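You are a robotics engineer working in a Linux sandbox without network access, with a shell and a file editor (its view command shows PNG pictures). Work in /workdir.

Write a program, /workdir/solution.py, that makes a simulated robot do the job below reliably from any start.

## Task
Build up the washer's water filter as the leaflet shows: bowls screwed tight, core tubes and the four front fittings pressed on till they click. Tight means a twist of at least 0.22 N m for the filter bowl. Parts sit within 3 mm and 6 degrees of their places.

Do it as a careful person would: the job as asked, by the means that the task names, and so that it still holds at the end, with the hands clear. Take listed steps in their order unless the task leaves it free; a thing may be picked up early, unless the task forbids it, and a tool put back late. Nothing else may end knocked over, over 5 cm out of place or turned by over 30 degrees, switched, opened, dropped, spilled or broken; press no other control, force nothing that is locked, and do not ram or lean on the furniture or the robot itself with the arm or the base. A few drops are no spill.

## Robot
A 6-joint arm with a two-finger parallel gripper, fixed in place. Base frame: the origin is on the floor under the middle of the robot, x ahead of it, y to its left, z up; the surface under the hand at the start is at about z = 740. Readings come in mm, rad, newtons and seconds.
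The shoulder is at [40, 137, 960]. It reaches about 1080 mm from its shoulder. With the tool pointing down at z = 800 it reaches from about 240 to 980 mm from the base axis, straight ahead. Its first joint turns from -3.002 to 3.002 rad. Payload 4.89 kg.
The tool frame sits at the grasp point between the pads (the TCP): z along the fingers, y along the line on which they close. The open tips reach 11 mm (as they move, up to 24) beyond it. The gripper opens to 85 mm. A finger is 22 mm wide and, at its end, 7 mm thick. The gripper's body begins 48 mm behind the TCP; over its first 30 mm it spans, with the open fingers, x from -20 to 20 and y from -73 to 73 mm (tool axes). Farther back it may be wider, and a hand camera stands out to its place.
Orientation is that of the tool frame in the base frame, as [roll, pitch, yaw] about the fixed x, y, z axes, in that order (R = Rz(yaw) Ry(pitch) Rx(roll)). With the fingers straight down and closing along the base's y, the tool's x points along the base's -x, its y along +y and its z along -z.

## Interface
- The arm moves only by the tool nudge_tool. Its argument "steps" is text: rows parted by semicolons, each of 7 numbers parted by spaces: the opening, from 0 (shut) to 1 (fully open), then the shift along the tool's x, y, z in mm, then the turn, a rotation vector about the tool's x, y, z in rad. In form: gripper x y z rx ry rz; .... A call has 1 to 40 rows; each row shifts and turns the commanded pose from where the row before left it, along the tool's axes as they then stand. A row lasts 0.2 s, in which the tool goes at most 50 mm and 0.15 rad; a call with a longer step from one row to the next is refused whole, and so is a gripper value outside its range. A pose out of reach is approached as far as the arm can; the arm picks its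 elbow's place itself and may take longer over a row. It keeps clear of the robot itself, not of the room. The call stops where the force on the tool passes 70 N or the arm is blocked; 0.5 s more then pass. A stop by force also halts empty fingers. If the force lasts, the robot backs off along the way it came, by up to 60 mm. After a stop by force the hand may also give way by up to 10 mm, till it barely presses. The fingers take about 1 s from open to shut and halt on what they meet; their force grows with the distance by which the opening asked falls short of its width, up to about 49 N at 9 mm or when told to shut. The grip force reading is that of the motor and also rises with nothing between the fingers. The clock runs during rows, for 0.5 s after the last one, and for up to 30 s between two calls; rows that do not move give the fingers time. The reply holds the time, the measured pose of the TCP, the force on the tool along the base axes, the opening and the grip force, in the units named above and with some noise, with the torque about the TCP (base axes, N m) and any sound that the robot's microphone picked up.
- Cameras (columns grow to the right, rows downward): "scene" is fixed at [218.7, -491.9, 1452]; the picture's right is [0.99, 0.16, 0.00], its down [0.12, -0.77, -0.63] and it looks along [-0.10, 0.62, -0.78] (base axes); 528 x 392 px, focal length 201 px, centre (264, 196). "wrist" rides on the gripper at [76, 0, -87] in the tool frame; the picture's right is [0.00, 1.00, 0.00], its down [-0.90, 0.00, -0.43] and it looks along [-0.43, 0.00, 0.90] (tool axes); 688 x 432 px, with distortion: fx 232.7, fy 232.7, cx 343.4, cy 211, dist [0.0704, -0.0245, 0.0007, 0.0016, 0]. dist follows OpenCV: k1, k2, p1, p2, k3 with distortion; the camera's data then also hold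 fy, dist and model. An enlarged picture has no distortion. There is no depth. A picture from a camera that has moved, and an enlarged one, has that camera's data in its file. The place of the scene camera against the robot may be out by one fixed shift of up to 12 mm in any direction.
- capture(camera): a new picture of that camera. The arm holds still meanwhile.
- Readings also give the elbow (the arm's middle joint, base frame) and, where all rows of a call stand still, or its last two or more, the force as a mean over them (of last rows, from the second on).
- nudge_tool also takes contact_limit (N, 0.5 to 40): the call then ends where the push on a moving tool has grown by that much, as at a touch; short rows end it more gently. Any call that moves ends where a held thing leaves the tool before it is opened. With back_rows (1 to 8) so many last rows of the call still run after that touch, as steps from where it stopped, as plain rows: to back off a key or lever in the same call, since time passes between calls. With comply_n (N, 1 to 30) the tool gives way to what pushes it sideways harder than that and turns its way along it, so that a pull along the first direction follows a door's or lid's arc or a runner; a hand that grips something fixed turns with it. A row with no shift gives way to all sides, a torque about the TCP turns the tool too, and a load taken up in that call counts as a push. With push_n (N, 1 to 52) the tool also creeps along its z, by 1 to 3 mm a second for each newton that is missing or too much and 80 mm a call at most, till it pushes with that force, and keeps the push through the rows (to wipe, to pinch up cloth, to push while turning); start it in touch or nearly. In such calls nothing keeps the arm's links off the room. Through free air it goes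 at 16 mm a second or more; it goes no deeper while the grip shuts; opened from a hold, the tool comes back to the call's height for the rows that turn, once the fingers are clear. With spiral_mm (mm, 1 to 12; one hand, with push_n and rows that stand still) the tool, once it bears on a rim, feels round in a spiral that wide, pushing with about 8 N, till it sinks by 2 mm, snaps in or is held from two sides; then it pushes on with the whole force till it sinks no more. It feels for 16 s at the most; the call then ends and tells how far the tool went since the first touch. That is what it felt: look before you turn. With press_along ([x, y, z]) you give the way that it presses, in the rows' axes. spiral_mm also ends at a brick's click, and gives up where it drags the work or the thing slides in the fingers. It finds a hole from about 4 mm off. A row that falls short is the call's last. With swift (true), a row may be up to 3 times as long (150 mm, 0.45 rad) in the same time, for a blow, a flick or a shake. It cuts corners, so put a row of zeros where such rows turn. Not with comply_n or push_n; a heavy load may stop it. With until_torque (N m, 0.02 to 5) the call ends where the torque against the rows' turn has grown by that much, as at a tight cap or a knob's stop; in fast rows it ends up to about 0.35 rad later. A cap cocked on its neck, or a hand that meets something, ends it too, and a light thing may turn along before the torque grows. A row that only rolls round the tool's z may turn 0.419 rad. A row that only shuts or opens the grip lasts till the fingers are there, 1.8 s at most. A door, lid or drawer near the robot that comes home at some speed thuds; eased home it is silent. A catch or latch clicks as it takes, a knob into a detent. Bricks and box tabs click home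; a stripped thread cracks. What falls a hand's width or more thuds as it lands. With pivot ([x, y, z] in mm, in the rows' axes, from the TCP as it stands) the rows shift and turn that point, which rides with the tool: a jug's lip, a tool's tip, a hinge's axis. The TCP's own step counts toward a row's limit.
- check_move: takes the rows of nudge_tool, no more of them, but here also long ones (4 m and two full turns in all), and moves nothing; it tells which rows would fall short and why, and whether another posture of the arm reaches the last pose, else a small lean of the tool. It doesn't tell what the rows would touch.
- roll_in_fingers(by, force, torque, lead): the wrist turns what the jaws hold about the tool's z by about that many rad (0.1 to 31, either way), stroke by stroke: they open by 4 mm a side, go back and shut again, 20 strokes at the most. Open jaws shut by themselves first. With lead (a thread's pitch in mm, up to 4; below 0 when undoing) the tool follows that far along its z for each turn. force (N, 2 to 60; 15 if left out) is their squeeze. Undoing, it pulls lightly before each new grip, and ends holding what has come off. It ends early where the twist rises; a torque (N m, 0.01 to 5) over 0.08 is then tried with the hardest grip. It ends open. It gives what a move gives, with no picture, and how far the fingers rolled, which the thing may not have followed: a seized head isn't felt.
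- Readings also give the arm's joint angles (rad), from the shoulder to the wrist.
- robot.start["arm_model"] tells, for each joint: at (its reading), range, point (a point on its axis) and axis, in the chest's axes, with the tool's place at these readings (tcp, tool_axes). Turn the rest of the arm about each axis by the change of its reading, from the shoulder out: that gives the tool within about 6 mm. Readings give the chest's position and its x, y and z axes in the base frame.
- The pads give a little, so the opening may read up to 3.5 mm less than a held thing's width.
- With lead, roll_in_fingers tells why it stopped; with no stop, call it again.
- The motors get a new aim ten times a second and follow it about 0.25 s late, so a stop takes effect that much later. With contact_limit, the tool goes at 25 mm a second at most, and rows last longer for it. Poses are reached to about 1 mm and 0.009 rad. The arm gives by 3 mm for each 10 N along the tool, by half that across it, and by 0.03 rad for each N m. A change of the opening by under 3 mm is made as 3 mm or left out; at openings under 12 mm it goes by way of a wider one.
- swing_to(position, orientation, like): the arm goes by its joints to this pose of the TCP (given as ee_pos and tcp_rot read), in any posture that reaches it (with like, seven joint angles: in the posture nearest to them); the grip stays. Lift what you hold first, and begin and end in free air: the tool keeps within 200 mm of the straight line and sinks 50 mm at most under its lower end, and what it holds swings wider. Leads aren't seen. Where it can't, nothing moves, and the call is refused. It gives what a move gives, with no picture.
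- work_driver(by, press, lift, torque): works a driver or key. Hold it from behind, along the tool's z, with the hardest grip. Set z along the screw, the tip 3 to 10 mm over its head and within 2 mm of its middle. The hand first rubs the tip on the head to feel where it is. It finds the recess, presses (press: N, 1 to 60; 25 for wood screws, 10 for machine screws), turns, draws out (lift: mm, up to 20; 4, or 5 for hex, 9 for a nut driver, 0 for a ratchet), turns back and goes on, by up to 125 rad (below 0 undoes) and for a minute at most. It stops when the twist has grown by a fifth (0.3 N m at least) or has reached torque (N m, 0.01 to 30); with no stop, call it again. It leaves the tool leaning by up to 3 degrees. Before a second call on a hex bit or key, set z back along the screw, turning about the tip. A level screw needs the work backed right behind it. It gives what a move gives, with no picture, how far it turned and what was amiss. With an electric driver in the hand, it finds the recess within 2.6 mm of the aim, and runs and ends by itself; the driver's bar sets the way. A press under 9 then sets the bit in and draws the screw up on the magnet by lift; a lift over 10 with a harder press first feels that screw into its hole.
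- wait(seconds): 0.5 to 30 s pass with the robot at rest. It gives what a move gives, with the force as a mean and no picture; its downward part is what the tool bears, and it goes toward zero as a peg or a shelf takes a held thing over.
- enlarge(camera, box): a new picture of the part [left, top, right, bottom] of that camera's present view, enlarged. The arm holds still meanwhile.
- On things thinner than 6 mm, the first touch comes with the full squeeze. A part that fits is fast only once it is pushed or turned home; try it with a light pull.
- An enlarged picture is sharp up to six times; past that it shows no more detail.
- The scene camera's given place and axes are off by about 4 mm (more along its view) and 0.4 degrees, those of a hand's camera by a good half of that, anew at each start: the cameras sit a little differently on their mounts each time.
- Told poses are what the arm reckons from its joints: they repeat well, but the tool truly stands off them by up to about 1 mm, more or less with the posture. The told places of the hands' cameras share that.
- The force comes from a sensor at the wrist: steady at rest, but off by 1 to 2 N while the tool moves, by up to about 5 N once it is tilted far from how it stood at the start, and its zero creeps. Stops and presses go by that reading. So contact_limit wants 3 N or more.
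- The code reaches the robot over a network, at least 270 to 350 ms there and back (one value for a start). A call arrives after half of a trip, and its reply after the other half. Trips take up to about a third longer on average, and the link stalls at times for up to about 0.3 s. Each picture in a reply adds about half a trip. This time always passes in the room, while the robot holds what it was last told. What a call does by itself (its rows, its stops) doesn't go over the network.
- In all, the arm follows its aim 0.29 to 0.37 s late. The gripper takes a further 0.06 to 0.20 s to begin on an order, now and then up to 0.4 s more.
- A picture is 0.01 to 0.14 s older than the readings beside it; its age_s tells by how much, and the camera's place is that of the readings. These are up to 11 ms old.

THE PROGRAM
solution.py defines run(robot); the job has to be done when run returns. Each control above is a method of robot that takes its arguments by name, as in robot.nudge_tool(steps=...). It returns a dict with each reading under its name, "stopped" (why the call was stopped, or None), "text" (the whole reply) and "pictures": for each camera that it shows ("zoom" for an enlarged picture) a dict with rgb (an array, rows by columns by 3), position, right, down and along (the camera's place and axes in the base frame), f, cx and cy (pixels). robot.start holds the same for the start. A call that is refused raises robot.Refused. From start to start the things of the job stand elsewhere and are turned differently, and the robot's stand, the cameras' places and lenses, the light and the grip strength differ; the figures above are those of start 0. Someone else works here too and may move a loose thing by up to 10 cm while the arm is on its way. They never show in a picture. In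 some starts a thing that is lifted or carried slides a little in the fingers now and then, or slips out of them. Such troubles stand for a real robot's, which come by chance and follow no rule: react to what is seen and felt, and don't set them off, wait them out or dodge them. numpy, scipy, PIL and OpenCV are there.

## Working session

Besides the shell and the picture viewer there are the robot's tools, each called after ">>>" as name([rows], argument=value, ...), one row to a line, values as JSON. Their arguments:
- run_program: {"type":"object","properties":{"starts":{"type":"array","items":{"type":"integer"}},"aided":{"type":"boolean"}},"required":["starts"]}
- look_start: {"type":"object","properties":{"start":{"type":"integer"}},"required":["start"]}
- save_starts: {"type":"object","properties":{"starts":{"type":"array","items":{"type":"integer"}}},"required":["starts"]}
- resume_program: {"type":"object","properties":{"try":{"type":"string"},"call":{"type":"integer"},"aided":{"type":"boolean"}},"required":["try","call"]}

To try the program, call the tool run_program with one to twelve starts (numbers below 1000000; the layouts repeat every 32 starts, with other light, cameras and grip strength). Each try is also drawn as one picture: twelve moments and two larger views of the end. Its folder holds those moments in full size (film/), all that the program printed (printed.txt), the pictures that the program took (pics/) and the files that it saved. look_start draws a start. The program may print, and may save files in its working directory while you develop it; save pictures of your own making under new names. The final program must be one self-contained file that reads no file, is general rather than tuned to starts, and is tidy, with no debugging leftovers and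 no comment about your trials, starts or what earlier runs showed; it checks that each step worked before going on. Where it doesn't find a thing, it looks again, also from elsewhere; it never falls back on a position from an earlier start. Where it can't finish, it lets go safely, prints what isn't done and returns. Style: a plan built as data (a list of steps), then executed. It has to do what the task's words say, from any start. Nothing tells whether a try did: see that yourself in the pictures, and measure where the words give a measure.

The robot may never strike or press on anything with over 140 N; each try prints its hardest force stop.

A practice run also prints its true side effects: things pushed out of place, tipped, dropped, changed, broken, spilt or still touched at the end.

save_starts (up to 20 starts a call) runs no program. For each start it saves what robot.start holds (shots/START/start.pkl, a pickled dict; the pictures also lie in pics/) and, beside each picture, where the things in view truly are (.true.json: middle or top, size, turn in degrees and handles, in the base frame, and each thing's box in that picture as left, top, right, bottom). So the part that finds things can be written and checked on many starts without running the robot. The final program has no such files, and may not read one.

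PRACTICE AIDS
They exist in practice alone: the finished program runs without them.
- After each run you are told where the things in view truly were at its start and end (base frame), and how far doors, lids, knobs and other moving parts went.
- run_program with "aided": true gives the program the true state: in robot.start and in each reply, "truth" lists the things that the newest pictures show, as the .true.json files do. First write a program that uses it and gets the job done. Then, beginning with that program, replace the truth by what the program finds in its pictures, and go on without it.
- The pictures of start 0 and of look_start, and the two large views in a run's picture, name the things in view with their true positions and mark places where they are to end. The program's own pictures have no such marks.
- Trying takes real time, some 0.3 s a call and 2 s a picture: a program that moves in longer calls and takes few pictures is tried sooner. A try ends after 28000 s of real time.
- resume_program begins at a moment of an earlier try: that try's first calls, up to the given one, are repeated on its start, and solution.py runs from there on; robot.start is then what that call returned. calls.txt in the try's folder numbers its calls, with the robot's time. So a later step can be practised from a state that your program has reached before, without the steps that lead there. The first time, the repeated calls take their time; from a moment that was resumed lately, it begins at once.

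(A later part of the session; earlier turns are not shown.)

```bash
cd /workdir; cat src/c_finding.py src/d_arm.py
```

```text
# --------------------------------------------------------------- finding parts

HUES = {'red': (3, 12, 0.3, 0.5), 'orange': (36, 9, 0.28, 0.44), 'yellow': (57, 8, 0.25, 0.4),
        'green': (140, 25, 0.06, 0.15), 'blue': (215, 20, 0.15, 0.35),
        'azure': (205, 10, 0.38, 0.58), 'wood': (36, 14, 0.06, 0.12)}
WHITES = {'pale': (0.4, 0.6), 'white': (0.68, 0.88)}
GRID_STEP = 2.5
LEAST_MERIT = 0.08
RIGID = (1e-4, 1e-4)
CLOSE_WINDOWS = (4, 3, 2, 1.5, 1, 0.7)


def ramp(values, none, full):
    return ((values - none) / (full - none)).clip(0, 1)


def likeness(colours, name):
    """How well white-balanced pixels answer to a colour's name, from 0 to 1."""
    colours = (colours / WHITE).astype(np.float32)
    hue, saturation, value = cv2.split(cv2.cvtColor(colours, cv2.COLOR_RGB2HSV))
    if name in WHITES:
        return (ramp(-blueness(colours) / (value + 0.01), 0.09, 0.02) * ramp(saturation, 0.2, 0.12)
                * ramp(value, *WHITES[name]))
    if name == 'black':
        return ramp(value, 0.85, 0.65) * ramp(saturation, 0.35, 0.2)
    middle, width, pale, full = HUES[name]
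    off = abs((hue - middle + 180) % 360 - 180)
    return ramp(off, width + 5, width) * ramp(saturation, pale, full)


def colour_match(views, part, others=()):
    """How much of what the views show of a part's coloured face has its colour."""
    height, radius = part.kind.patch
    points = part.foot + (height * UP + radius * circle(24)) @ part.axes.T
    pixels = np.concatenate([view.sample(view.project(points))[view.sees(points, others)]
                             for view in views])
    return likeness(pixels[None], part.kind.colour).mean() if len(pixels) else 0.0


def levels(kind):
    """The heights at which a loose part may stand."""
    return (TABLE, TRAY, PLATE) + ((RAIL,) if kind is RING else ())


def stood(part):
    """The part exactly upright, on the nearest level."""
    level = min(levels(part.kind), key=lambda level: abs(level - part.foot[2]))
    return Part(part.kind, np.array([*part.foot[:2], level]))


def agreement(views, colour, grid, height):
    """For each place of a level grid, the share of the views that show this colour there."""
    total, count = 0, 0.5
    for view in views:
        colours, seen = view.from_above(grid, height)
        total, count = total + likeness(colours, colour) * seen, count + seen
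    return total / count * (count > 2)


def clutter(views, grid):
    """How sharply the colours change about each place, in the views that are nearest to it."""
    total, count = 0, 0.05
    for view in views:
        colours, seen = view.from_above(grid, TRAY + 10)
        steps = cv2.morphologyEx(np.log(colours + 20), cv2.MORPH_GRADIENT, np.ones((3, 3)))
        distance = np.hypot(np.linalg.norm(grid - view.eye[:2], axis=2), view.eye[2] - TRAY)
        weight = seen * (300 / distance) ** 6
        total, count = total + weight * steps.max(2).clip(0, 0.5), count + weight
    return total / count


def best_first(pairs):
    return sorted(pairs, key=lambda pair: -pair[0])


def peaks(scores, least):
    """The cells at which the scores peak above a least value, the highest first."""
    cells = np.argwhere((scores == maximum_filter(scores, 11)) & (scores > least))
    return sorted(map(tuple, cells), key=lambda cell: -scores[cell])


def coloured_spots(views, kind, grid, scene):
    """Gives (score, standing part) wherever the views agree on a face like this kind's."""
    height, radius = kind.patch
    distance = np.linalg.norm(level_grid((0, 0), 40, GRID_STEP), axis=2)
    inside, outside = abs(distance - radius) < 2.5, abs(distance - kind.coloured[2] - 6) < 3
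    template = inside / inside.sum() - outside / outside.sum()
    spots, known = [], scene.parts()
    for level in levels(kind):
        scores = cv2.filter2D(agreement(views, kind.colour, grid, level + height), -1, template)
        for peak in peaks(scores, 0.15):
            part = Part(kind, np.array([*grid[peak], level]))
            if (scene.over_plate(part.foot) == (level == PLATE)
                    and scene.on_table(part.foot) and not any(map(part.overlaps, known))):
                spots.append((scores[peak], part))
    return best_first(spots)


def coloured_lumps(views, kind, grid, heights, scene):
    """The middles of the lumps of this kind's colour that nothing known explains, best first."""
    low, high, radius = kind.coloured
    size = max(radius, 0.8 * np.hypot((high - low) / 2, radius))
    shares = np.array([agreement(views, kind.colour, grid, height) for height in heights]) ** 4
    level, *cells = np.nonzero(shares > 0.01)
    points = np.column_stack([grid[tuple(cells)], heights[level]])
    known = scene.explains(points) | scene.over_plate(points) & (kind is BOWL)
    weights = shares[shares > 0.01] * ~known
    flat = np.zeros(grid.shape[:2])
    np.maximum.at(flat, tuple(cells), weights)
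    blur = 0.75 * size / GRID_STEP
    scores = gaussian_filter(flat, blur) - gaussian_filter(flat, 2 * blur)
    lumps = [weights * (np.linalg.norm(points[:, :2] - grid[peak], axis=1) < 1.4 * size)
             for peak in peaks(scores, 0.005)]
    return [lump @ points / lump.sum() for lump in lumps if lump.any()]


def busy_places(views, grid, scene):
    """The places where something lies that nothing known explains, the plainest case first."""
    points = np.dstack([grid, np.full(grid.shape[:2], TRAY + 10)])
    known = scene.explains(points) | scene.over_plate(points)
    scores = gaussian_filter(clutter(views, grid) * ~maximum_filter(known, 5), 4)
    return [points[peak] for peak in peaks(scores, 0.25)]


def fit_part(views, part, others, spread, windows, **frame):
    """Refines a part's pose; gives the part and how well the views bear it out."""
    model = PartModel(part, others, **frame)
    values, shares = align(views, model, np.zeros(5), spread, windows)
    shares = shares[~np.isnan(shares)]
    return model.placed(values), (shares.mean() if len(shares) else np.nan)


def nearest_views(views, part, hiding):
    """Up to five of the views that show the part's place, the nearest first."""
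    ends = np.array([part.foot + UP, part.middle, 2 * part.middle - part.foot])
    return sorted((view for view in views if view.sees(ends, hiding).any()),
                  key=lambda view: np.linalg.norm(view.eye - part.foot))[:5]


def find_standing(views, wanted, grid, scene):
    """The likeliest standing parts in the views, as many of each kind as are wanted."""
    hiding, candidates, found = scene.cylinders(), [], []
    for kind in dict.fromkeys(wanted):
        spots = coloured_spots(views, kind, grid, scene)
        for contrast, spot in spots[:16 + 4 * wanted.count(kind)]:
            near = nearest_views(views, spot, hiding)
            if len(near) >= 2:
                part, share = fit_part(near, spot, hiding, (5, 5, 2, *RIGID), (5, 3, 2, 1.5, 1))
                merit = share ** 2 * np.sqrt(contrast * colour_match(near, part, hiding))
                candidates.append((merit * len(near) / (len(near) + 1), part))
    for _, part in best_first(pair for pair in candidates if pair[0] > LEAST_MERIT):
        missing = wanted.count(part.kind) - sum(other.kind is part.kind for other in found)
        if missing and not any(map(part.overlaps, found)):
            found.append(stood(part))
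    return found


def fit_freely(views, guesses, scene, spread, windows):
    """Refines guesses of a part's pose, lean and all; gives (merit, part), the best first."""
    fits, cylinders = [], scene.cylinders()
    for guess in guesses:
        hiding = [cylinder for cylinder in cylinders
                  if np.linalg.norm(cylinder[0] - guess.foot) < 150]
        part, share = fit_part(views, guess, hiding, spread, windows, frame=guess.axes,
                               pivot=np.mean(guess.kind.coloured[:2]))
        if share > 0 and scene.has_room_for(part):
            fits.append((share ** 2 * np.sqrt(colour_match(views, part, hiding)), part))
    return best_first(fits)


def tumbled(kind, middle):
    """Guesses of a part that has its coloured cylinder at this middle, pointing every way."""
    ways = [turn(swing(UP, rise * UP + np.sqrt(1 - rise ** 2) * heading(2.4 * index)))
            for index, rise in enumerate(np.linspace(1, -1, 60))]
    return [Part(kind, middle - 5 * UP - np.mean(kind.coloured[:2]) * axes[:, 2], axes)
            for axes in ways]


def guesses_below(views, kind, grid, scene, count):
    """Groups of guesses for so many places where a part seems to rest on table or plate."""
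    middles = coloured_lumps(views, kind, grid, np.arange(TABLE + 3, PLATE + 60, 6), scene)[:count]
    middles += [place for place in busy_places(views, grid, scene)[:count]
                if all(np.linalg.norm(place - middle) > 12 for middle in middles)]
    return [tumbled(kind, middle) for middle in middles] + [
        [spot] for _, spot in coloured_spots(views, kind, grid, scene)[:2 * count]]


def guesses_on_head(views, kind, scene):
    """Groups of guesses for a part on top of the mounted ones, or for a bowl on the blue plate."""
    if kind is not BOWL:
        heights = np.arange(PLATE + 50, scene.tallest(scene.head, scene.head) + 45, 6)
        lumps = coloured_lumps(views, kind, level_grid(scene.head, 150, GRID_STEP), heights, scene)
        return [tumbled(kind, middle) for middle in lumps[:6]]
    ways = [Part(kind, np.zeros(3), turn(swing(UP, axis))) for axis in (UP, -UP, *circle(24))]
    groups = [[way.moved(on_pose(scene.head, (x, y, PLATE + 2 - way.bottom))
                         - way.middle * [1, 1, 0], np.eye(3))
               for way in ways for y in np.arange(-64, 65, 16)] for x in np.arange(-128, 129, 16)]
    return [[part for part in group if scene.depth(part.skin) < 8] for group in groups]


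def find_strays(views, groups, scene):
    """The best fit from each group of guesses; gives (merit, part), the best first."""
    found = []
    for guesses in filter(None, groups):
        near = nearest_views(views, guesses[0], scene.cylinders())
        if len(near) >= 2:
            rough = fit_freely(near[:4], guesses, scene, (5, 5, 5, 0.2, 0.2), (10, 7, 5, 3))
            guesses = [variant for _, part in rough[:6] for variant in variants(part)]
            found += fit_freely(near, guesses, scene, (3, 3, 3, 0.1, 0.1), (5, *CLOSE_WINDOWS))[:1]
    return best_first(found)


def variants(part):
    """Poses that a rough fit may have missed: slid along the part's axis, or end for end."""
    low, high, _ = part.kind.coloured
    slide = max((high - low) / 5, 4) * part.axes[:, 2]
    return [part, part.reversed(), *(part.moved(way * slide, np.eye(3)) for way in (-1, 1))]


def hollowness(views, part):
    """How much darker than its rim the middle of a part's foot looks, summed over the views."""
    total = 0.0
    for view in views:
        middle, rim = (view.sample(view.project(
            part.foot + share * part.kind.radius * circle(16) @ part.axes.T)).mean()
            for share in (0.25, 0.85))
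        facing = unit(part.foot - view.eye) @ part.axes[:, 2]
        total += max(facing - 0.15, 0) * (0.85 - middle / rim)
    return total


def shine(views, part):
    """How much the brightness varies over a part's thinnest cylinder, summed over the views."""
    low, high, radius = min(part.kind.body, key=lambda cylinder: cylinder[2])
    points = part.foot + ((low + high) / 2 * UP + radius * circle(24)) @ part.axes.T
    return sum(np.log(view.sample(view.project(points)).mean(1) + 20).std() for view in views)


def right_way_round(views, part):
    """Settles which end is a part's foot, where its outline hardly tells."""
    ways = [part, part.reversed()]
    if part.kind.reversible:
        return min(ways, key=lambda way: way.lean)
    if part.kind in (TUBE, CAP):
        return max(ways, key=lambda way: hollowness(views, way))
    if part.kind in (INLET, OUTLET) and abs(part.axes[2, 2]) < 0.5:
        return max(ways, key=lambda way: shine(views, way))
    return part


def spot_leaflet(views, grid):
    """The pose of the leaflet's lower edge, y running in under it; None if it is not seen."""
    def shape(local):
        within = abs(local[..., 0]) < LEAFLET_HALF
        return within & (abs(local[..., 1] - 10) < 10), within & (abs(local[..., 1] + 10) < 10)

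    grid = grid[::2, ::2]
    paper = agreement(views, 'pale', grid, TABLE) - agreement(views, 'wood', grid, TABLE)
    facing = np.arctan2(*grid.mean((0, 1))[::-1]) + np.radians(np.arange(-135, -45, 2))
    pose, score = match_shape(paper, grid, shape, LEAFLET_HALF + 10, facing)
    return pose if score > 0.45 else None


def table_top(views, grid):
    """The lines that bound the table, and its places with plain wood a hand's width around."""
    plain = (agreement(views, 'wood', grid, TABLE) > 0.6) & (clutter(views, grid) < 0.2)
    room = cv2.distanceTransform(np.pad(plain, 1).astype(np.uint8), cv2.DIST_L2, 3)[1:-1, 1:-1]
    return ConvexHull(grid[room * GRID_STEP > 20]).equations, grid[room * GRID_STEP > 55]


def rail_under(view, ring):
    """Points on the rail that a ring lies on: it runs the way of the edges inside the ring."""
    grid = level_grid(ring.foot, 18, 0.5)
    down_y, along_x = np.gradient(view.from_above(grid, ring.foot[2])[0].mean(2))
    inside = np.linalg.norm(grid - ring.foot[:2], axis=2) < 16
    across = np.angle(((along_x + 1j * down_y)[inside] ** 2).sum()) / 2
    return ring.foot + np.mgrid[-3:4:6, -36:37:4, :1].reshape(3, -1).T @ turn(across * UP).T


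# ---------------------------------------------------------------------- moving

class Trouble(Exception):
    """Something did not go as it should."""


class Lost(Trouble):
    """A part is nowhere to be found."""


class Arm:
    """Moves the hand to poses in the base frame and keeps track of the commanded one."""

    def __init__(self, robot):
        self.robot, self.reading = robot, robot.start
        self.camera = Camera(robot.start)
        self.opening = min(robot.start['opening'], FULL_OPENING)
        self.aim, self.axes = self.tcp, self.tool
        self.held = None    # the part in the fingers, in the tool's frame
        self.span = 0.0     # how wide they stood as they shut on it
        self.heard = ''

    @property
    def tcp(self):
        return np.array(self.reading['ee_pos'], float)

    @property
    def tool(self):
        return measured_axes(self.reading)

    @property
    def force(self):
        return np.array(self.reading['ft_force'], float)

    def in_hand(self):
        return self.held.moved(self.tcp, self.tool)

    def call(self, control, **arguments):
        try:
            return getattr(self.robot, control)(**arguments)
        except self.robot.Refused as refusal:
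            raise Trouble(f'{control} was refused: {refusal}') from refusal

    def nudge(self, poses, opening=None, **options):
        """One call with a row for each pose; tells whether it ran to its end."""
        self.opening = self.opening if opening is None else min(opening, FULL_OPENING)
        chain = [(self.aim, self.axes), *poses]
        rows = [(self.opening / FULL_OPENING, *((end - start) @ before),
                 *Rotation.from_matrix(before.T @ after).as_rotvec())
                for (start, before), (end, after) in zip(chain, poses)]
        steps = '; '.join(' '.join(f'{value:.5f}' for value in row) for row in rows)
        self.reading = self.call('nudge_tool', steps=steps, **options)
        self.aim, self.axes = poses[-1]
        text = self.reading['text']
        stopped = self.reading['stopped'] or 'out of reach' in text
        row = re.search(r'stopped in row (\d+)', text)
        if row and "row's line" in text:
            (start, _), (end, self.axes) = chain[int(row[1]) - 1:int(row[1]) + 1]
            along = unit(end - start + 1e-9)
            self.aim = start + along * ((self.tcp - start) @ along)
        elif stopped or np.linalg.norm(self.aim - self.tcp) > 25:
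            self.aim, self.axes, stopped = self.tcp, self.tool, True
        self.listen()
        return not stopped

    def listen(self):
        self.heard += ' '.join(re.findall(r'heard: (.*)', self.reading['text']))
        if self.held and (self.reading['opening'] < self.span - 5
                          or 'left the tool' in self.reading['text']):
            lost, self.held = self.held, None
            raise Trouble(f'the {lost.kind.name} slipped from the fingers')

    def move(self, *waypoints, step=40.0, opening=None, **options):
        """Goes straight from one (place, axes) to the next; tells whether nothing stopped it."""
        poses = [pose for start, end in zip([(self.aim, self.axes), *waypoints], waypoints)
                 for pose in glide(start, end, step)]
        return all(self.nudge(poses[row:row + 40], opening, **options)
                   for row in range(0, len(poses), 40))

    def shift(self, offset, **options):
        return self.move((self.aim + offset, self.axes), **options)

    def go(self, *waypoints, opening=None):
        """Moves through free air and comes to rest, taking up any drift of the commanded pose."""
        place, axes = goal = waypoints[-1]
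        if not self.move(*waypoints, goal, goal, opening=opening):
            raise Trouble(f"the arm was stopped: {self.reading['stopped'] or 'out of reach'}")
        twist = Rotation.from_matrix(axes @ self.tool.T).magnitude()
        if np.linalg.norm(place - self.tcp) > 1.8 or twist > 0.012:
            self.aim, self.axes = self.tcp, self.tool
            self.move(goal, goal, goal)
        if np.linalg.norm(place - self.tcp) > 5:
            raise Trouble('the arm did not get where it was sent')

    def grip(self, opening):
        self.nudge([(self.aim, self.axes)], opening)

    def clasp(self, part, width):
        """Shuts the fingers on this width of a part; opens them again if they find another."""
        before = self.opening
        self.grip(0)
        self.span = self.reading['opening']
        if abs(self.span - width) > 3.5:
            self.grip(before)
            return False
        self.held = part.relative_to(self.tcp, self.tool)
        if part.kind.reversible and self.held.axes[2, 2] > 0:
            self.held = self.held.reversed()
        self.held.foot[1] -= self.held.middle[1] + part.kind.beside
        if part.kind.beside:
            self.held.foot[0] -= self.held.middle[0]
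        return True

    def let_go(self):
        """Eases off until the hand bears on nothing, and opens it."""
        if np.linalg.norm(self.aim - self.tcp) > 1.5:
            self.move((self.tcp + 0.1 * (self.aim - self.tcp), self.axes), step=4)
        self.held = None
        self.grip(self.span + 8.5)

    def rest(self, rows=2, **options):
        return self.nudge([(self.aim, self.axes)] * rows, **options)

    def roll(self, angle, torque, pitch):
        """Screws in what is between the fingers; tells whether the twist rose to this torque."""
        self.reading = self.call('roll_in_fingers', by=angle, force=25, torque=torque, lead=pitch)
        self.aim, self.axes = self.tcp, self.tool
        self.opening = min(self.reading['opening'], FULL_OPENING)
        return 'torque asked' in self.reading['text']

    def look(self, points=None):
        """An enlarged picture of these points, or else of the view ahead of the fingers."""
        box = ([int(edge) for edge in np.tile(self.camera.size, 2) * (0.11, 0, 0.89, 0.78)]
               if points is None else self.camera.box(self.tcp, self.tool, points))
        reply = self.call('enlarge', camera='wrist', box=box)
        return View(self.camera, reply['pictures']['zoom'], self.reading)
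```

```bash
cd /workdir; cat src/e_scene.py
```

```text
# ----------------------------------------------------------- what stands where

@dataclass(frozen=True)
class Step:
    """One part to go onto the head."""
    kind: Kind
    spot: tuple             # its place, along the head's x and y
    entry: float            # the height of its foot as it meets what it goes onto
    home: float             # the height of its foot in the end
    fastening: str          # 'lay', 'slip', 'click' or 'screw'

    def __str__(self):
        return f'{self.kind.name} at {self.spot[0]:+.0f} mm along the head'


class Scene:
    """What is known of the head, the parts on it and the things that stand about."""

    def __init__(self):
        self.head = None
        self.leaflet = None
        self.mounted = []   # the steps whose parts are on the head
        self.loose = []     # the parts that stand or lie about
        self.fixtures = []  # points on rails, and on whatever else the fingertips met
        self.rim = None     # the lines that bound the table
        self.bare = None    # places on it where nothing is

    def in_place(self, step, height=None):
        return Part(step.kind, on_pose(self.head, (*step.spot, height or step.home)))

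    def parts(self, besides=None):
        return [part for part in self.loose if part is not besides] + [
            self.in_place(step) for step in self.mounted if step is not besides]

    def loose_of(self, kind):
        return [part for part in self.loose if part.kind is kind]

    def cylinders(self, besides=None):
        return head_cylinders(self.head) + [
            cylinder for part in self.parts(besides) for cylinder in part.cylinders]

    def over_plate(self, points):
        return (abs(seen_from(self.head, points)[..., :2]) < PLATE_HALF).all(-1)

    def on_table(self, points):
        """Which of the points lie over the table, and not behind the leaflet."""
        within = (points[..., :2] @ self.rim[:, :2].T + self.rim[:, 2] < 10).all(-1)
        if self.leaflet is None:
            return within
        along, behind, _ = np.moveaxis(seen_from(self.leaflet, points), -1, 0)
        return within & ((behind < 0) | (abs(along) > LEAFLET_HALF + behind))

    def explains(self, points):
        """Which of the points lie in a known part, or where no part can be."""
        return np.any([~self.on_table(points), *(part.covers(points) for part in self.parts())], 0)

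    def depth(self, points):
        """How deep the deepest of these points lies in the table, the plate or a known part."""
        local = seen_from(self.head, points)
        depths = [TABLE - points[:, 2], ([*PLATE_HALF, PLATE] - abs(local)).min(1)]
        for part in self.parts():
            local = (points - part.foot) @ part.axes
            out, up = np.linalg.norm(local[:, :2], axis=1), local[:, 2]
            depths += [np.min([radius - out, up - low, high - up], axis=0)
                       for low, high, radius in part.kind.body]
        return np.max(depths)

    def has_room_for(self, part):
        """Whether a further part could rest like this: not afloat, sunk or within another."""
        return (self.on_table(part.middle)
                and (part.bottom < RAIL + 8 or self.over_plate(part.middle))
                and self.depth(part.skin) < 5
                and not any(other.covers(part.middle) for other in self.parts()
                            if RING not in (other.kind, part.kind) or other.kind is part.kind))

    def work(self, besides=None):
        """Points on the head, the parts and their fixtures."""
        plate = np.mgrid[-1:1:28j, -1:1:15j, 1:2].reshape(3, -1).T * [*PLATE_HALF, PLATE - 3.5]
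        points = [on_pose(self.head, plate), *self.fixtures]
        for foot, axes, low, high, radius in self.cylinders(besides):
            points += [foot + (height * UP + radius * circle(20)) @ axes.T
                       for height in (*np.arange(high + 3, low, -9), low)]
            points.append(foot + (high * UP + radius / 2 * circle(8)) @ axes.T)
        return np.concatenate(points)

    def obstacles(self, besides=None):
        """Points on everything that the hand has to keep off."""
        if self.leaflet is None:
            return self.work(besides)
        along, height = np.mgrid[-LEAFLET_HALF:LEAFLET_HALF:41j, TABLE:LEAFLET_TOP:34j]
        sheet = np.dstack([along, LEAFLET_SLOPE * (height - TABLE), height]).reshape(-1, 3)
        return np.concatenate([self.work(besides), on_pose(self.leaflet, sheet)])

    def tallest(self, start, end, within=230):
        """The height of the tallest work near the way from start to end."""
        if self.head is None:
            return TABLE + 200
        points, way = self.work(), end[:2] - start[:2]
        offsets = points[:, :2] - start[:2]
        along = (offsets @ way / (way @ way + 1e-9)).clip(0, 1)
        near = np.linalg.norm(offsets - along[:, None] * way, axis=1) < within
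        return points[near, 2].max(initial=PLATE)

    def free_places(self, near):
        """Bare places on the table that are easily reached and have room, the nearest first."""
        places = self.bare[abs(np.linalg.norm(self.bare - SHOULDER[:2], axis=1) - 640) < 160]
        for part in self.loose:
            places = places[np.linalg.norm(places - part.middle[:2], axis=1) > 110]
        return places[np.linalg.norm(places - near[:2], axis=1).argsort()]


# ------------------------------------------------------------ planning the hand

def clearance(points, tcp, tool, opening):
    """How far hand and wrist stay from these points, and all but the fingers from the table.

    More than 15 mm counts as 15."""
    local = (points[np.linalg.norm(points - tcp, axis=1) < 200] - tcp) @ tool
    boxes, bends = hand_boxes(opening), wrist_links(tcp, tool[:, 2])[1]
    outside = np.maximum(boxes[:, :1] - local, local - boxes[:, 1:]).clip(0)
    return min(np.linalg.norm(outside, axis=2).min(initial=15),
               lowest(boxes[6:], tcp, tool) - TRAY, bends[:, 2].min() - WRIST_RADIUS - TRAY,
               np.linalg.norm(points - bends[:, None], axis=2).min(initial=999) - WRIST_RADIUS)


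def lowest(boxes, tcp, tool):
    """The height of the lowest corner of these boxes of the hand."""
    return tcp[2] + (boxes * tool[2]).min(1).sum(1).min()


def grasp_point(part, tool, slide=0.0):
    """Where the TCP goes to take a part with the hand turned like this.

    slide shifts the grip towards the part's foot."""
    low, high = part.kind.grip
    half, axis = (high - low) / 2, part.axes[:, 2]
    cosine, sine = -axis @ tool[:, 2], axis @ tool[:, 0]
    dip = max(half * abs(cosine) + 11 * abs(sine) - half, 0) * (1 if cosine > -0.5 else -1)
    tcp = (part.foot + (low + half + dip - slide) * axis + part.kind.beside * tool[:, 1]
           - (fingertip(part.kind.width) - half) * tool[:, 2])
    if part.lean > 0.5 and abs(sine) > 0.4:
        overshoot = half * abs(sine) + 11 * abs(cosine) - min(part.kind.width / 2 - 1, 8)
        tcp -= max(overshoot, 0) * unit(tool[:, 2] + cosine * axis)
    return tcp


def resting_tilt(tilt):
    """For a grip at this tilt to a part's axis: the quarter turns that the part is off upright
    when it is put down as near to upright as the table allows, and the hand's tilt then."""
    return next((abs(quarters), tilt + quarters * np.pi / 2) for quarters in (0, 1, -1, 2, -2)
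                if LEAST_TILT < tilt + quarters * np.pi / 2 < MOST_TILT)


def headroom(part):
    """How far the hand rises from a grip until its fingertips are well over the part."""
    kind = part.kind
    return 10 + (kind.height - kind.grip[0] if part.lean < 0.2
                 else np.hypot(kind.height * part.axes[2, 2], 2 * kind.radius))


def approach(tool):
    """The way out of a grip: the steepest that keeps a part between the fingers."""
    return unit(UP - tool[2, 1] * tool[:, 1])


@dataclass(frozen=True)
class Grip:
    """A way to take a part."""
    tcp: np.ndarray
    tool: np.ndarray
    width: float            # what lies between the pads
    opening: float          # how wide they are before they shut
    rests: int              # how often the part has to be put down before it can be mounted
    bother: float           # how awkward the grip is otherwise

    @cached_property
    def cost(self):
        lean = np.arccos(np.clip(-self.tool[2, 2], -1, 1))
        roll, _ = arm_posture(self.tcp, self.tool)
        return 20 * self.rests + self.bother + 12 * lean + 2 * abs(roll)


def grips_on(part):
    """The grips in which a part can be mounted, or else stood up in a turn or two."""
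    kind = part.kind
    tilts = [0.15 * count for count in range(-17, 16) if abs(count) != 1] + [np.pi]
    for way in (part, part.reversed()) if kind.reversible else (part,):
        frame = turn(np.arctan2(*way.axes[1::-1, 2]) * UP) @ turn([0, way.lean, 0])
        slides = (0, 15, 30) if kind.height > 60 and way.lean > 0.5 else (0,)
        for tilt, spin in product(tilts, np.radians(np.arange(0, 360, 6))):
            tool = frame @ tool_axes(spin, tilt)
            if -tool[2, 2] > np.cos(LEAST_TILT) and abs(tool[2, 1]) < 0.5:
                rests = 1 + resting_tilt(tilt)[0] if tilt else 0
                bother = 8 * min(abs(tilt), 1.5) + 30 * abs(tool[2, 1]) if tilt else 0
                for slide in slides:
                    yield Grip(grasp_point(way, tool, slide), tool, kind.width, kind.width + GAP,
                               rests, bother + slide / 10)


def pinches_on(part):
    """Grips that only serve to shift a lying part: across its widest cylinder, or end to end."""
    kind, axis = part.kind, part.axes[:, 2]
    low, high, radius = max(kind.body, key=lambda cylinder: cylinder[2])
    holds = [(height, 0, 2 * radius, 0) for height in np.arange(low - 4, high + 5, 6)]
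    holds += [(kind.height / 2, aside, kind.height, np.pi / 2) for aside in (-6, -3, 0, 3, 6)]
    for hold, back, tilt in product(holds, (0, np.pi), (-0.6, -0.3, 0, 0.3, 0.6)):
        height, aside, width, spin = hold
        if abs(axis[2]) < 0.6 and width < FULL_OPENING - GAP and kind is not RING:
            yaw, point = np.arctan2(axis[1], axis[0]) + spin + back, part.foot + height * axis
            depth = (min(point[2] - part.bottom - 2, 8) - 11 * abs(np.sin(tilt))) / np.cos(tilt)
            tool = tool_axes(yaw, tilt)
            tcp = point + aside * heading(yaw) + (depth - fingertip(width)) * tool[:, 2]
            yield Grip(tcp, tool, width, width + 7, 2,
                       abs(height - kind.height / 2) / 4 + abs(aside) + 4 * spin)


def choose_grip(part, ways, scene):
    """The best of the grips that the arm reaches and that are clear of everything; or None."""
    points, best, least = scene.obstacles(besides=part), None, np.inf
    for grip in sorted(ways(part), key=lambda grip: grip.cost):
        if grip.cost - 15 > least:
            break
        tips = lowest(hand_boxes(grip.opening)[:6], grip.tcp, grip.tool)
        if tips > max(part.bottom - 3, TABLE - 2) and within_reach(grip.tcp, grip.tool, rise=60):
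            room = clearance(points, grip.tcp, grip.tool, grip.opening)
            cost = grip.cost + 30 * (room < 2) - room
            if room > 0 and cost < least:
                best, least = grip, cost
    return best


def choose_part(kind, scene):
    """The part to take next and the ways to grip it: one of this kind, or what is in its way."""
    parts = sorted(scene.loose_of(kind),
                   key=lambda part: (part.lean == 0, np.linalg.norm(part.foot - SHOULDER)))
    nearest = sorted(scene.loose, key=lambda other: np.linalg.norm(other.middle - parts[0].middle))
    for ways, part in (*product((grips_on, pinches_on), parts),
                       *product((grips_on, pinches_on), nearest[1:3])):
        if choose_grip(part, ways, scene):
            return part, ways
    raise Trouble(f'no way to take the {kind.name}')


def resting_poses(held, tilt, scene, near):
    """For the free places of the table, poses of the hand at this tilt that put a part there.

    A part that has to lie there points its top at the robot, from where it can be stood up."""
    points = scene.obstacles()
    turns = sorted(np.radians(np.arange(-150, 151, 30)),
                   key=lambda amiss: abs(amiss) + 5 * tool_axes(amiss, tilt)[0] @ held.axes[:, 2])
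    for place in scene.free_places(near)[::50]:
        for amiss in turns:
            tool = tool_axes(bearing(place) + amiss, tilt)
            part = held.moved(np.zeros(3), tool)
            tcp = np.array([*(place - part.middle[:2]), TABLE - part.bottom])
            if (within_reach(tcp, tool, rise=120)
                    and clearance(points, tcp + 15 * UP, tool, FULL_OPENING) > 14):
                yield tcp, tool
                break


def choose_rest(held, tilt, scene, near):
    """The nearest resting pose after which the part can be mounted, or else stood up."""
    poses = list(resting_poses(held, tilt, scene, near))
    if not poses:
        raise Trouble('no free place on the table')
    for pose in poses:
        part = held.moved(*pose)
        grip = choose_grip(part, grips_on, scene)
        if grip and grip.rests <= round(part.lean / (np.pi / 2)) and clearance(
                scene.obstacles(), grip.tcp, grip.tool, grip.opening + 20) > 10:
            return pose
    return poses[0]


def way_up(place, axes, height):
    """Waypoints from a pose up to a height: straight up, then inwards where the reach ends."""
    waypoints, top = [], place
    while top[2] < height and within_reach(top + 5 * UP, axes):
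        top = top + 5 * UP
    if top[2] > place[2]:
        waypoints.append((top, axes))
    if top[2] < height:
        top, inwards = np.array([*top[:2], height]), unit((SHOULDER - top) * [1, 1, 0])
        while arm_posture(top, axes)[1] < 0:
            top = top + 5 * inwards
        waypoints.append((top, axes))
    return waypoints
```

```bash
cd /workdir; cat src/f_job.py src/g_plan.py
```

```text
# --------------------------------------------------------------------- the job

TIGHT = 0.35                # N m; the task asks for 0.22 at least
PITCH = 3.0                 # of the bowls' thread, which is three turns long
FREE_TURN = 17.0            # how far a bowl spins down it without getting to its seat
NIP = 0.1                   # how far it is turned on once it sits there
HARDEST_PUSH = 54.0
SURE = 0.2                  # the merit from which a stray part counts as found
BORNE_OUT = 0.4             # the least share of a part's edges that a close picture must show
BEYOND_DOUBT = 0.55         # the share from which its colour need not agree


class Job:
    def __init__(self, robot, plan):
        self.arm, self.scene, self.plan = Arm(robot), Scene(), plan

    # ---- getting about

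    def travel(self, place, axes, opening=None):
        """Goes to a pose in free air, over everything that stands on the way."""
        arm = self.arm
        hanging = 20 + (np.linalg.norm(arm.held.surroundings(0), axis=1).max() if arm.held else 5)
        leaning = max(axes[2, 2], arm.axes[2, 2]) > -0.8
        height = self.scene.tallest(arm.aim, place, 380 if leaning else 230) + hanging + 20
        way = way_up(arm.aim, arm.axes, height)
        if way and opening not in (None, arm.opening):
            arm.go(*way)
            way = []
        arm.go(*way, *way_up(place, axes, height)[::-1], (place, axes), opening=opening)

    def lower(self, depth, step):
        """Goes down by depth at the most; tells whether it touched something."""
        return depth > 0.2 and not self.arm.shift(-depth * UP, step=step, contact_limit=4)

    # ---- looking

    def find_head(self):
        """Finds the head, and calibrates the camera's mount and white on it."""
        for azimuth in (0.4, 0, 0.8, -0.4, 1.2):
            self.travel(SHOULDER + 650 * heading(azimuth) + 90 * UP, tool_axes(azimuth),
                        FULL_OPENING)
            pose, score = spot_head(self.arm.look())
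            if score > 0.45 and self.calibrate(pose):
                return
        raise Trouble('the filter head was not found')

    def calibrate(self, pose):
        camera, middle, views = self.arm.camera, bearing(pose), []
        for *offset, yaw in ((0, 0, 950, -2.1), (0, 0, 880, -1.05), (0, -100, 950, 0),
                             (-60, 100, 950, 0), (50, 0, 950, 0), (0, 0, 880, 1.05),
                             (0, 0, 950, 2.1)):
            self.arm.go((on_pose((*pose[:2], middle), offset), tool_axes(middle + yaw)))
            views.append(self.arm.look(head_surroundings(pose)))
        camera.correction = np.zeros(6)
        values, shares = align(views, MountModel(camera), [*pose, *camera.correction],
                               (10, 10, 0.1, 4, 4, 4, 0.008, 0.008, 0.008),
                               (10, 8, 6, 4, 3, 2, 1, 0.7, 0.7))
        if not np.median(shares) > 0.6:
            return False
        self.scene.head = values[:3]
        paint = on_pose(values, (*NECKS[0], PLATE) + np.mean(PAINT_RADII) * circle(48))
        whites = [view.sample(view.project(paint))[view.sees(paint, self.scene.cylinders())]
                  for view in views]
        camera.balance(np.concatenate(whites))
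        return True

    def track_head(self):
        """Measures the head anew from where the hand is: it lies loose on the table."""
        scene = self.scene
        view = self.arm.look(head_surroundings(scene.head))
        parts = scene.parts() + ([self.arm.in_hand()] if self.arm.held else [])
        model = HeadModel(cylinder for part in parts for cylinder in part.cylinders)
        fits = [align([view], model, scene.head, (5, 5, 0.04), windows)
                for windows in ((2, 1.5, 1, 0.7), (12, 8, 6, 4, 3, 2, 1, 0.7))]
        pose, (share,) = max(fits, key=lambda fit: np.nan_to_num(fit[1][0]))
        if not share > BORNE_OUT:
            raise Trouble('the head is not where it was')
        scene.head = pose

    def survey(self, sideways=0.0):
        """Looks over the table from three arcs and notes every part that is still to go on."""
        scene, views = self.scene, []
        middle = np.arctan2(*(scene.head[:2] - SHOULDER[:2])[::-1]) + sideways
        for distance, tilt, sweep in ((560, 0, np.linspace(0.6, -0.6, 5)),
                                      (710, 0.15, np.linspace(-0.7, 0.7, 6)),
                                      (850, 0.35, np.linspace(0.5, -0.6, 6))):
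            for azimuth in middle + sweep:
                self.travel(SHOULDER + distance * heading(azimuth) + 30 * UP,
                            tool_axes(azimuth, tilt), FULL_OPENING)
                views.append(self.arm.look())
        grid = level_grid(scene.head, 560, GRID_STEP)
        first = scene.rim is None
        scene.rim, scene.bare = table_top(views, grid)
        if first:
            scene.leaflet = spot_leaflet(views, grid)
        wanted = [step.kind for step in self.plan if step not in scene.mounted]
        before, scene.loose = scene.loose, []
        for part in find_standing(views, wanted, grid, scene):
            if first and part.foot[2] in (TRAY, RAIL) or any(
                    other.kind is part.kind and other.lean == 0
                    and np.linalg.norm(other.foot[:2] - part.foot[:2]) < 4 for other in before):
                scene.loose.append(part)
        for kind in dict.fromkeys(wanted):
            self.round_up(kind, wanted.count(kind), before, views, grid)

    def round_up(self, kind, count, before, views, grid):
        """Goes after the parts of a kind that are hidden or astray, until it has this many."""
        scene, doubtful = self.scene, []
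        noted = [[part] for part in before if part.kind is kind]
        for guess, least in ((lambda: noted + guesses_below(views, kind, grid, scene, 6), SURE / 2),
                             (lambda: guesses_on_head(views, kind, scene), SURE)):
            if len(scene.loose_of(kind)) == count:
                return
            for merit, hint in find_strays(views, guess(), scene)[:count + 2]:
                if merit > 0.02 and len(scene.loose_of(kind)) < count and scene.has_room_for(hint):
                    merit, part = self.examine(hint)
                    if merit > SURE:
                        scene.loose.append(part)
                    elif merit > least:
                        doubtful.append((merit, part))
        if doubtful and not scene.loose_of(kind):
            scene.loose.append(best_first(doubtful)[0][1])

    def examine(self, hint):
        """Looks from four sides at where a part may be; gives a merit and how it rests there."""
        scene, views, points = self.scene, [], self.scene.obstacles()
        for amiss in (-1.7, -0.6, 0.6, 1.7):
            tool = tool_axes(bearing(hint.middle) + amiss)
            wanted, head = hint.middle + 80 * tool[:, 0], on_pose(scene.head, (0, 0, 0))
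            wanted[2] = head[2] = max(scene.tallest(wanted, head), wanted[2] + 50) + 45
            for tcp in np.linspace(wanted, head, 21):
                if within_reach(tcp, tool) and clearance(points, tcp, tool, FULL_OPENING) > 14:
                    break
            self.travel(tcp, tool, FULL_OPENING)
            views.append(self.arm.look(hint.middle + 80 * circle(8)))
        groups = guesses_below(views, hint.kind, level_grid(hint.middle, 75, GRID_STEP), scene, 2)
        fits = find_strays(views, [[hint], *groups], scene)
        if not fits:
            return 0.0, None
        part = right_way_round(views, fits[0][1])
        standing = part.lean < 0.05 and abs(stood(part).foot[2] - part.foot[2]) < 3
        return fits[0][0], stood(part) if standing else part

    def refit_loose(self, part, view):
        """Updates a loose part from a close view, which must bear it out."""
        fitted, share = fit_part([view], part, self.scene.cylinders(besides=part),
                                 (4, 4, 0.1, *RIGID), CLOSE_WINDOWS)
        if not share > BORNE_OUT:
            raise Trouble(f'the {part.kind.name} is not where it was')
        part.foot = np.array([*fitted.foot[:2], part.foot[2]])

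    def check_neighbours(self, view):
        """Makes sure that the loose parts in full view are where they were noted."""
        for part in self.scene.loose:
            hiding = self.scene.cylinders(besides=part)
            _, share = fit_part([view], part, hiding, (2, 2, 1, *RIGID), (2, 1.5, 1))
            if view.sees(part.surroundings(3), hiding).mean() > 0.9 and share < 0.33:
                raise Trouble(f'the {part.kind.name} is not where it was')

    def refit_held(self):
        """Measures how the part sits in the fingers; it may have slid down in them."""
        arm, part = self.arm, self.arm.in_hand()
        sliding = part.moved(-12 * UP, np.eye(3))
        view = arm.look(np.concatenate([part.surroundings(8), sliding.surroundings(8)]))
        fits = [fit_part([view], part.moved(slide * arm.tool[:, 2], np.eye(3)), (),
                         (part.kind.play, 2 * part.kind.play, 3, 0.003, 0.003), CLOSE_WINDOWS[1:],
                         frame=arm.tool, pivot=np.mean(part.kind.grip))
                for slide in (0, 5, 10, 15, 20)]
        part, share = max(fits, key=lambda fit: np.nan_to_num(fit[1]))
        if not share > BORNE_OUT:
            raise Trouble(f'the {part.kind.name} sits askew in the fingers')
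        arm.held = part.relative_to(arm.tcp, arm.tool)

    def inspect(self, step):
        """How high the step's part stands on its place; None if it is not seen there."""
        scene = self.scene
        scene.mounted = [other for other in scene.mounted if other is not step] + [step]
        top = max(step.home + step.kind.height, step.entry) + 10
        for offset in ((0, 0, 40), (40, 0, 70), (-40, 0, 70)):
            axes = self.axes_over(step)
            self.travel(scene.in_place(step, top).foot + offset @ turn(scene.head[2] * UP).T, axes)
            self.track_head()
            view = self.arm.look(scene.in_place(step, step.home + 6).surroundings(14))
            fits = [fit_part([view], scene.in_place(step, height), scene.cylinders(besides=step),
                             (step.kind.play, step.kind.play, 3, *RIGID), CLOSE_WINDOWS[1:])
                    for height in step.home + np.array([0, 8, 16])]
            part, share = max(fits, key=lambda fit: np.nan_to_num(fit[1]))
            if share > (BORNE_OUT if colour_match([view], part) > 0.1 else BEYOND_DOUBT):
                return part.foot[2]
        scene.mounted.remove(step)
        return None

    def axes_over(self, step, angle=0.0):
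        """Upright axes of the hand over a place, with the camera before the head if it can be."""
        part, points = self.scene.in_place(step), self.scene.obstacles(besides=step)
        points = points[(np.linalg.norm(points[:, :2] - part.foot[:2], axis=1) > 35)
                        & (points[:, 2] > NECK_TOP + 5)]
        options = []
        for amiss in sorted(np.radians(np.arange(-180, 180, 5)), key=abs):
            tool = tool_axes(self.scene.head[2] + np.pi / 2 + angle + amiss)
            tcp = grasp_point(part, tool)
            if abs(arm_posture(tcp, tool)[0]) < ROLL_LIMIT - 0.05:
                room = clearance(points, tcp, tool, step.kind.width + GAP)
                options.append((min(room, 6) - 2 * abs(amiss), tool))
        return max(options, key=lambda option: option[0])[1]

    # ---- taking and putting down

    def fetch(self, kind):
        """Takes a part along its axis, first freeing it or standing it up if need be."""
        arm, scene = self.arm, self.scene
        for _ in range(8):
            for sideways in (0.12, -0.12):
                if not scene.loose_of(kind):
                    self.survey(sideways)
            if not scene.loose_of(kind):
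                raise Lost(f'no {kind.name} was found')
            part, ways = choose_part(kind, scene)
            self.take(part, ways)
            if part.kind is kind and arm.held.axes[2, 2] < -0.995:
                return
            merit, laid = 1.0, self.put_down(stand_up=ways is grips_on)
            if part.lean > 0:
                merit, laid = self.examine(laid)
            if merit > SURE / 2:
                scene.loose.append(laid)
        raise Trouble(f'the {kind.name} would not stand up')

    def take(self, part, ways):
        """Grips a loose part and lifts it, in another way if the fingers meet something."""
        arm, scene = self.arm, self.scene
        for _ in range(4):
            if self.close_on(part, *self.hover(part, ways)):
                scene.loose.remove(part)
                arm.shift(25 * UP, step=8)
                return
            tips = [(0, side * (arm.opening / 2 + 4), fingertip(arm.opening)) for side in (-1, 1)]
            scene.fixtures.append(arm.tcp + tips @ arm.tool.T)
            arm.shift(headroom(part) * approach(arm.axes), step=8)
        raise Trouble(f'the fingers do not get at the {part.kind.name}')

    def hover(self, part, ways):
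        """Brings the open fingers just over a loose part, looking at it on the way.

        Gives the way from the part's foot to where the TCP is to take it, and its width there."""
        arm, scene = self.arm, self.scene
        for look in (True, False):
            grip = choose_grip(part, ways, scene)
            if grip is None:
                raise Trouble(f'no way to take the {part.kind.name}')
            offset, rise = grip.tcp - part.foot, headroom(part) * approach(grip.tool)
            over = grip.tcp + rise
            height = max(over[2] + 40, scene.tallest(over, over) + 45)
            self.travel(*way_up(over, grip.tool, height)[-1], grip.opening)
            if look:
                view = arm.look()
                self.refit_loose(part, view)
                self.check_neighbours(view)
                if part.lean > 0 or part.foot[2] != RAIL:
                    break
                scene.fixtures.append(rail_under(view, part))
        if not arm.move((part.foot + offset + rise, grip.tool), step=5, contact_limit=4):
            raise Trouble(f'something is in the way over the {part.kind.name}')
        self.refit_loose(part, arm.look(part.surroundings(14)))
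        return offset, grip.width

    def close_on(self, part, offset, width):
        """Goes down round the part and shuts the fingers; tells whether they hold it."""
        arm, grasp = self.arm, part.foot + offset
        arm.move((grasp + headroom(part) * approach(arm.axes), arm.axes))
        if not arm.move((grasp, arm.axes), step=3, contact_limit=4):
            if arm.tcp[2] > grasp[2] + 3:
                return False
            grasp[2] = arm.tcp[2] + fingertip(width) - fingertip(arm.opening)
        self.refit_loose(part, arm.look(part.surroundings(10)))
        grasp[:2] = (part.foot + offset)[:2]
        arm.shift(grasp - arm.tcp, step=3, contact_limit=6)
        return arm.clasp(part, width)

    def put_down(self, stand_up):
        """Puts the held part on the table, as upright as can be or as it hangs; gives it there."""
        arm = self.arm
        axis = arm.held.axes[:, 2] if stand_up else UP @ arm.axes
        _, tilt = resting_tilt(np.arctan2(-axis[0], -axis[2]))
        tcp, tool = choose_rest(arm.held, tilt, self.scene, near=arm.tcp)
        self.travel(tcp + 35 * UP, tool)
        if not self.lower(55, step=2):
            raise Trouble('the table was not felt')
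        part = arm.in_hand()
        arm.let_go()
        arm.shift(headroom(part) * UP, step=8)
        return stood(part) if part.lean < 0.1 else part

    # ---- mounting

    def line_up(self, step, gap):
        """Measures head and held part, and holds the part's foot a gap over its entry."""
        self.refit_held()
        self.track_head()
        self.centre(step, step.entry + gap)

    def centre(self, step, height):
        for _ in range(2):
            error = self.scene.in_place(step, height).foot - self.arm.in_hand().foot
            if np.linalg.norm(error[:2]) > 0.4 or abs(error[2]) > 1:
                if not self.arm.shift(error, step=4, contact_limit=4):
                    return

    def bring(self, step):
        """Carries the held part over its place and lowers it until it rests."""
        arm, axes = self.arm, self.axes_over(step)
        self.travel(self.scene.in_place(step, step.entry + 32).foot - axes @ arm.held.foot, axes)
        self.line_up(step, 4)
        arm.heard = ''
        if step.fastening == 'lay':
            self.line_up(step, 4)
            if not self.lower(10, step=1):
                raise Trouble('the neck was not felt')
            self.centre(step, arm.in_hand().foot[2])
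            return
        for feel_round in (False, True):
            if feel_round:
                arm.shift((step.entry + 12 - min(arm.in_hand().foot[2], step.entry)) * UP, step=4)
                self.line_up(step, 3)
            if self.slide_on(step):
                return
        arm.rest(3, push_n=8, spiral_mm=3)
        if not self.slide_on(step):
            raise Trouble(f'the {step.kind.name} does not go onto its place')

    def slide_on(self, step):
        """Lowers the part, slowly at each rim, until it rests; tells whether it got past them."""
        last_rim = NECK_TOP if step.fastening == 'screw' else step.entry
        stages = [(step.entry - 4, 1.2), (step.home + 5, 4), (step.home - 3, 1.2)]
        if step.fastening == 'screw':
            stages[1] = (last_rim + 3, 4)
        enough = last_rim - 1.5 if step.fastening == 'screw' else step.home + 5
        for height, pace in stages:
            while self.lower((before := self.arm.in_hand().foot[2]) - height, pace):
                reached = self.arm.in_hand().foot[2]
                if reached < enough or before - reached < 1:
                    return reached < enough
        return True

    def press(self, force, depth):
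        """Pushes down in short steps, giving way sideways, until a click, a force or a depth."""
        arm = self.arm
        unloaded, start = arm.force, arm.tcp[2]
        while 'snap' not in arm.heard and arm.force[2] < force and start - arm.tcp[2] < depth:
            sideways = (0.12 * (arm.force - unloaded)[:2]).clip(-1, 1)
            if not arm.shift(np.array([*sideways, -2]), step=1.2):
                break

    def screw(self):
        """Turns the bowl between the fingers down its thread; tells whether it got tight.

        It is eased onto its seat: running into that at speed would drag the head round."""
        arm, lead = self.arm, PITCH / (2 * np.pi)
        if arm.roll(FREE_TURN, TIGHT, PITCH):
            return True
        arm.let_go()
        arm.move((arm.aim, rolled_axes(arm.aim, -UP, -1.5)))
        arm.grip(0)
        arm.move((arm.aim - 3 * lead * UP, rolled_axes(arm.aim, -UP, 1.5)), step=0.025 * lead,
                 until_torque=0.3)
        arm.move((arm.aim, arm.axes @ turn(NIP * UP)))
        arm.let_go()
        return any(arm.roll(FREE_TURN, TIGHT, PITCH) for _ in range(2))

    def fasten(self, step):
        """Fastens the held part and leaves it; tells whether the fastening was felt to take."""
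        arm, fast = self.arm, True
        if step.fastening == 'click':
            self.press(HARDEST_PUSH, depth=8)
            fast = 'snap' in arm.heard
        elif step.fastening == 'slip':
            self.press(8, depth=6)
        arm.let_go()
        self.scene.mounted.append(step)
        if step.fastening == 'screw':
            fast = self.screw()
        arm.shift(headroom(self.scene.in_place(step)) * UP, step=8)
        return self.push_ring_down(step) if step.fastening == 'lay' else fast

    def press_from_above(self, step, height):
        """Presses on a part's top with the shut fingertips; tells whether it clicked."""
        arm = self.arm
        top = self.scene.in_place(step, height + step.kind.height + fingertip(0)).foot
        self.travel(top + 15 * UP, self.axes_over(step), 0)
        arm.heard = ''
        self.lower(20, step=2)
        self.press(HARDEST_PUSH, depth=height - step.home + 4)
        arm.shift(30 * UP, step=8)
        return 'snap' in arm.heard

    def push_ring_down(self, step):
        """Strokes a ring down its neck with both fingertips; tells whether they got down."""
        arm, opening = self.arm, 2 * NECK_RADIUS + 2.5
        home = self.scene.in_place(step, step.home + 4 + fingertip(opening)).foot
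        for angle in np.radians((0, 90, 45, -45)):
            self.travel(home + 35 * UP, self.axes_over(step, angle), opening)
            for _ in range(3):
                self.lower(arm.aim[2] - home[2] + 1, step=2)
                if arm.tcp[2] < home[2] + 2:
                    arm.shift(35 * UP, step=8)
                    return True
                self.press(7, depth=3)
            arm.shift(20 * UP, step=8)
        return False

    def take_hold(self, step, height):
        """Grips a part that stands on its place again."""
        arm, part, axes = self.arm, self.scene.in_place(step, height), self.axes_over(step)
        grasp = grasp_point(part, axes)
        self.travel(grasp + headroom(part) * UP, axes, step.kind.width + GAP)
        if self.lower(headroom(part), step=3) and arm.tcp[2] > grasp[2] + 3:
            raise Trouble(f'the fingers met something beside the {step.kind.name}')
        if not arm.clasp(part, step.kind.width):
            raise Trouble(f'the fingers did not close on the {step.kind.name}')
        self.scene.mounted.remove(step)

    def advance(self, step, height):
        """Mounts a part, or has another go at one that stands at this height on its place."""
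        if height is None:
            self.fetch(step.kind)
        elif step.fastening == 'lay':
            return self.push_ring_down(step)
        elif step.fastening == 'click':
            return self.press_from_above(step, height)
        else:
            self.take_hold(step, height)
        if height is None or step.fastening == 'slip':
            self.bring(step)
        return self.fasten(step)

    def carry_out(self, step):
        """Does one step and checks it; tells whether it is done."""
        height, fast, troubled, searches = None, False, False, 0
        for _ in range(8):
            try:
                if troubled:
                    height, troubled = self.recover(step), False
                fast = self.advance(step, height) or (fast and height is not None)
                height = self.inspect(step)
                if height is None:
                    raise Trouble(f'the {step.kind.name} is not on its place')
                if fast and height < step.home + 3:
                    return True
                print(f'{step}: not home yet')
            except Trouble as trouble:
                print(f'{step}: {trouble}')
                troubled, searches = True, searches + isinstance(trouble, Lost)
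                if searches == 2:
                    break
        return False

    def recover(self, step):
        """Frees the hand and finds everything anew; gives the height of a part on its place."""
        self.stand_off()
        try:
            self.track_head()
        except Trouble:
            self.scene.head = spot_head(self.arm.look())[0]
            self.track_head()
        height = self.inspect(step)
        self.survey()
        return height

    def stand_off(self):
        """Leaves the hand empty and open, high over the head."""
        arm, head = self.arm, self.scene.head
        arm.shift(20 * UP, step=5)
        if arm.held:
            self.put_down(stand_up=arm.held.axes[2, 2] < -0.995)
        if head is not None:
            self.travel(on_pose(head, (0, 0, 1000)), tool_axes(bearing(head)), FULL_OPENING)

    def finish(self):
        for _ in range(3):
            try:
                return self.stand_off()
            except Trouble as trouble:
                print(f'clearing the hand: {trouble}')


def head_surroundings(pose):
    return on_pose(pose, [(x, y, PLATE) for x in (-145, 145) for y in (-78, 78)])


# -------------------------------------------------------------------- the plan

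TUBE_TOP = 849.0
PLAN = [
    *(Step(RING, neck, NECK_TOP, PLATE, 'lay') for neck in NECKS),
    *(Step(TUBE, neck, 782, PLATE, 'click') for neck in NECKS),
    *(Step(kind, neck, TUBE_TOP, PLATE, 'slip')
      for kind, neck in zip((SEDIMENT, CARBON, RESIN), NECKS)),
    *(Step(CAP, neck, TUBE_TOP, 840, 'slip') for neck in NECKS),
    *(Step(BOWL, neck, 854, 774, 'screw') for neck in NECKS),
    Step(GAUGE, PINS[1], PIN_TOP, NUT_TOP, 'click'),
    Step(WHEEL, PINS[2], PIN_TOP, NUT_TOP, 'click'),
    Step(INLET, PINS[0], PIN_TOP, NUT_TOP, 'click'),
    Step(OUTLET, PINS[3], PIN_TOP, NUT_TOP, 'click'),
]


def run(robot):
    job, left = Job(robot, PLAN), list(PLAN)
    try:
        job.find_head()
        job.survey()
        while left and job.carry_out(left[0]):
            left.pop(0)
    except Trouble as trouble:
        print(trouble)
    job.finish()
    print('not done: ' + '; '.join(map(str, left)) if left else 'the filter is built up')
```

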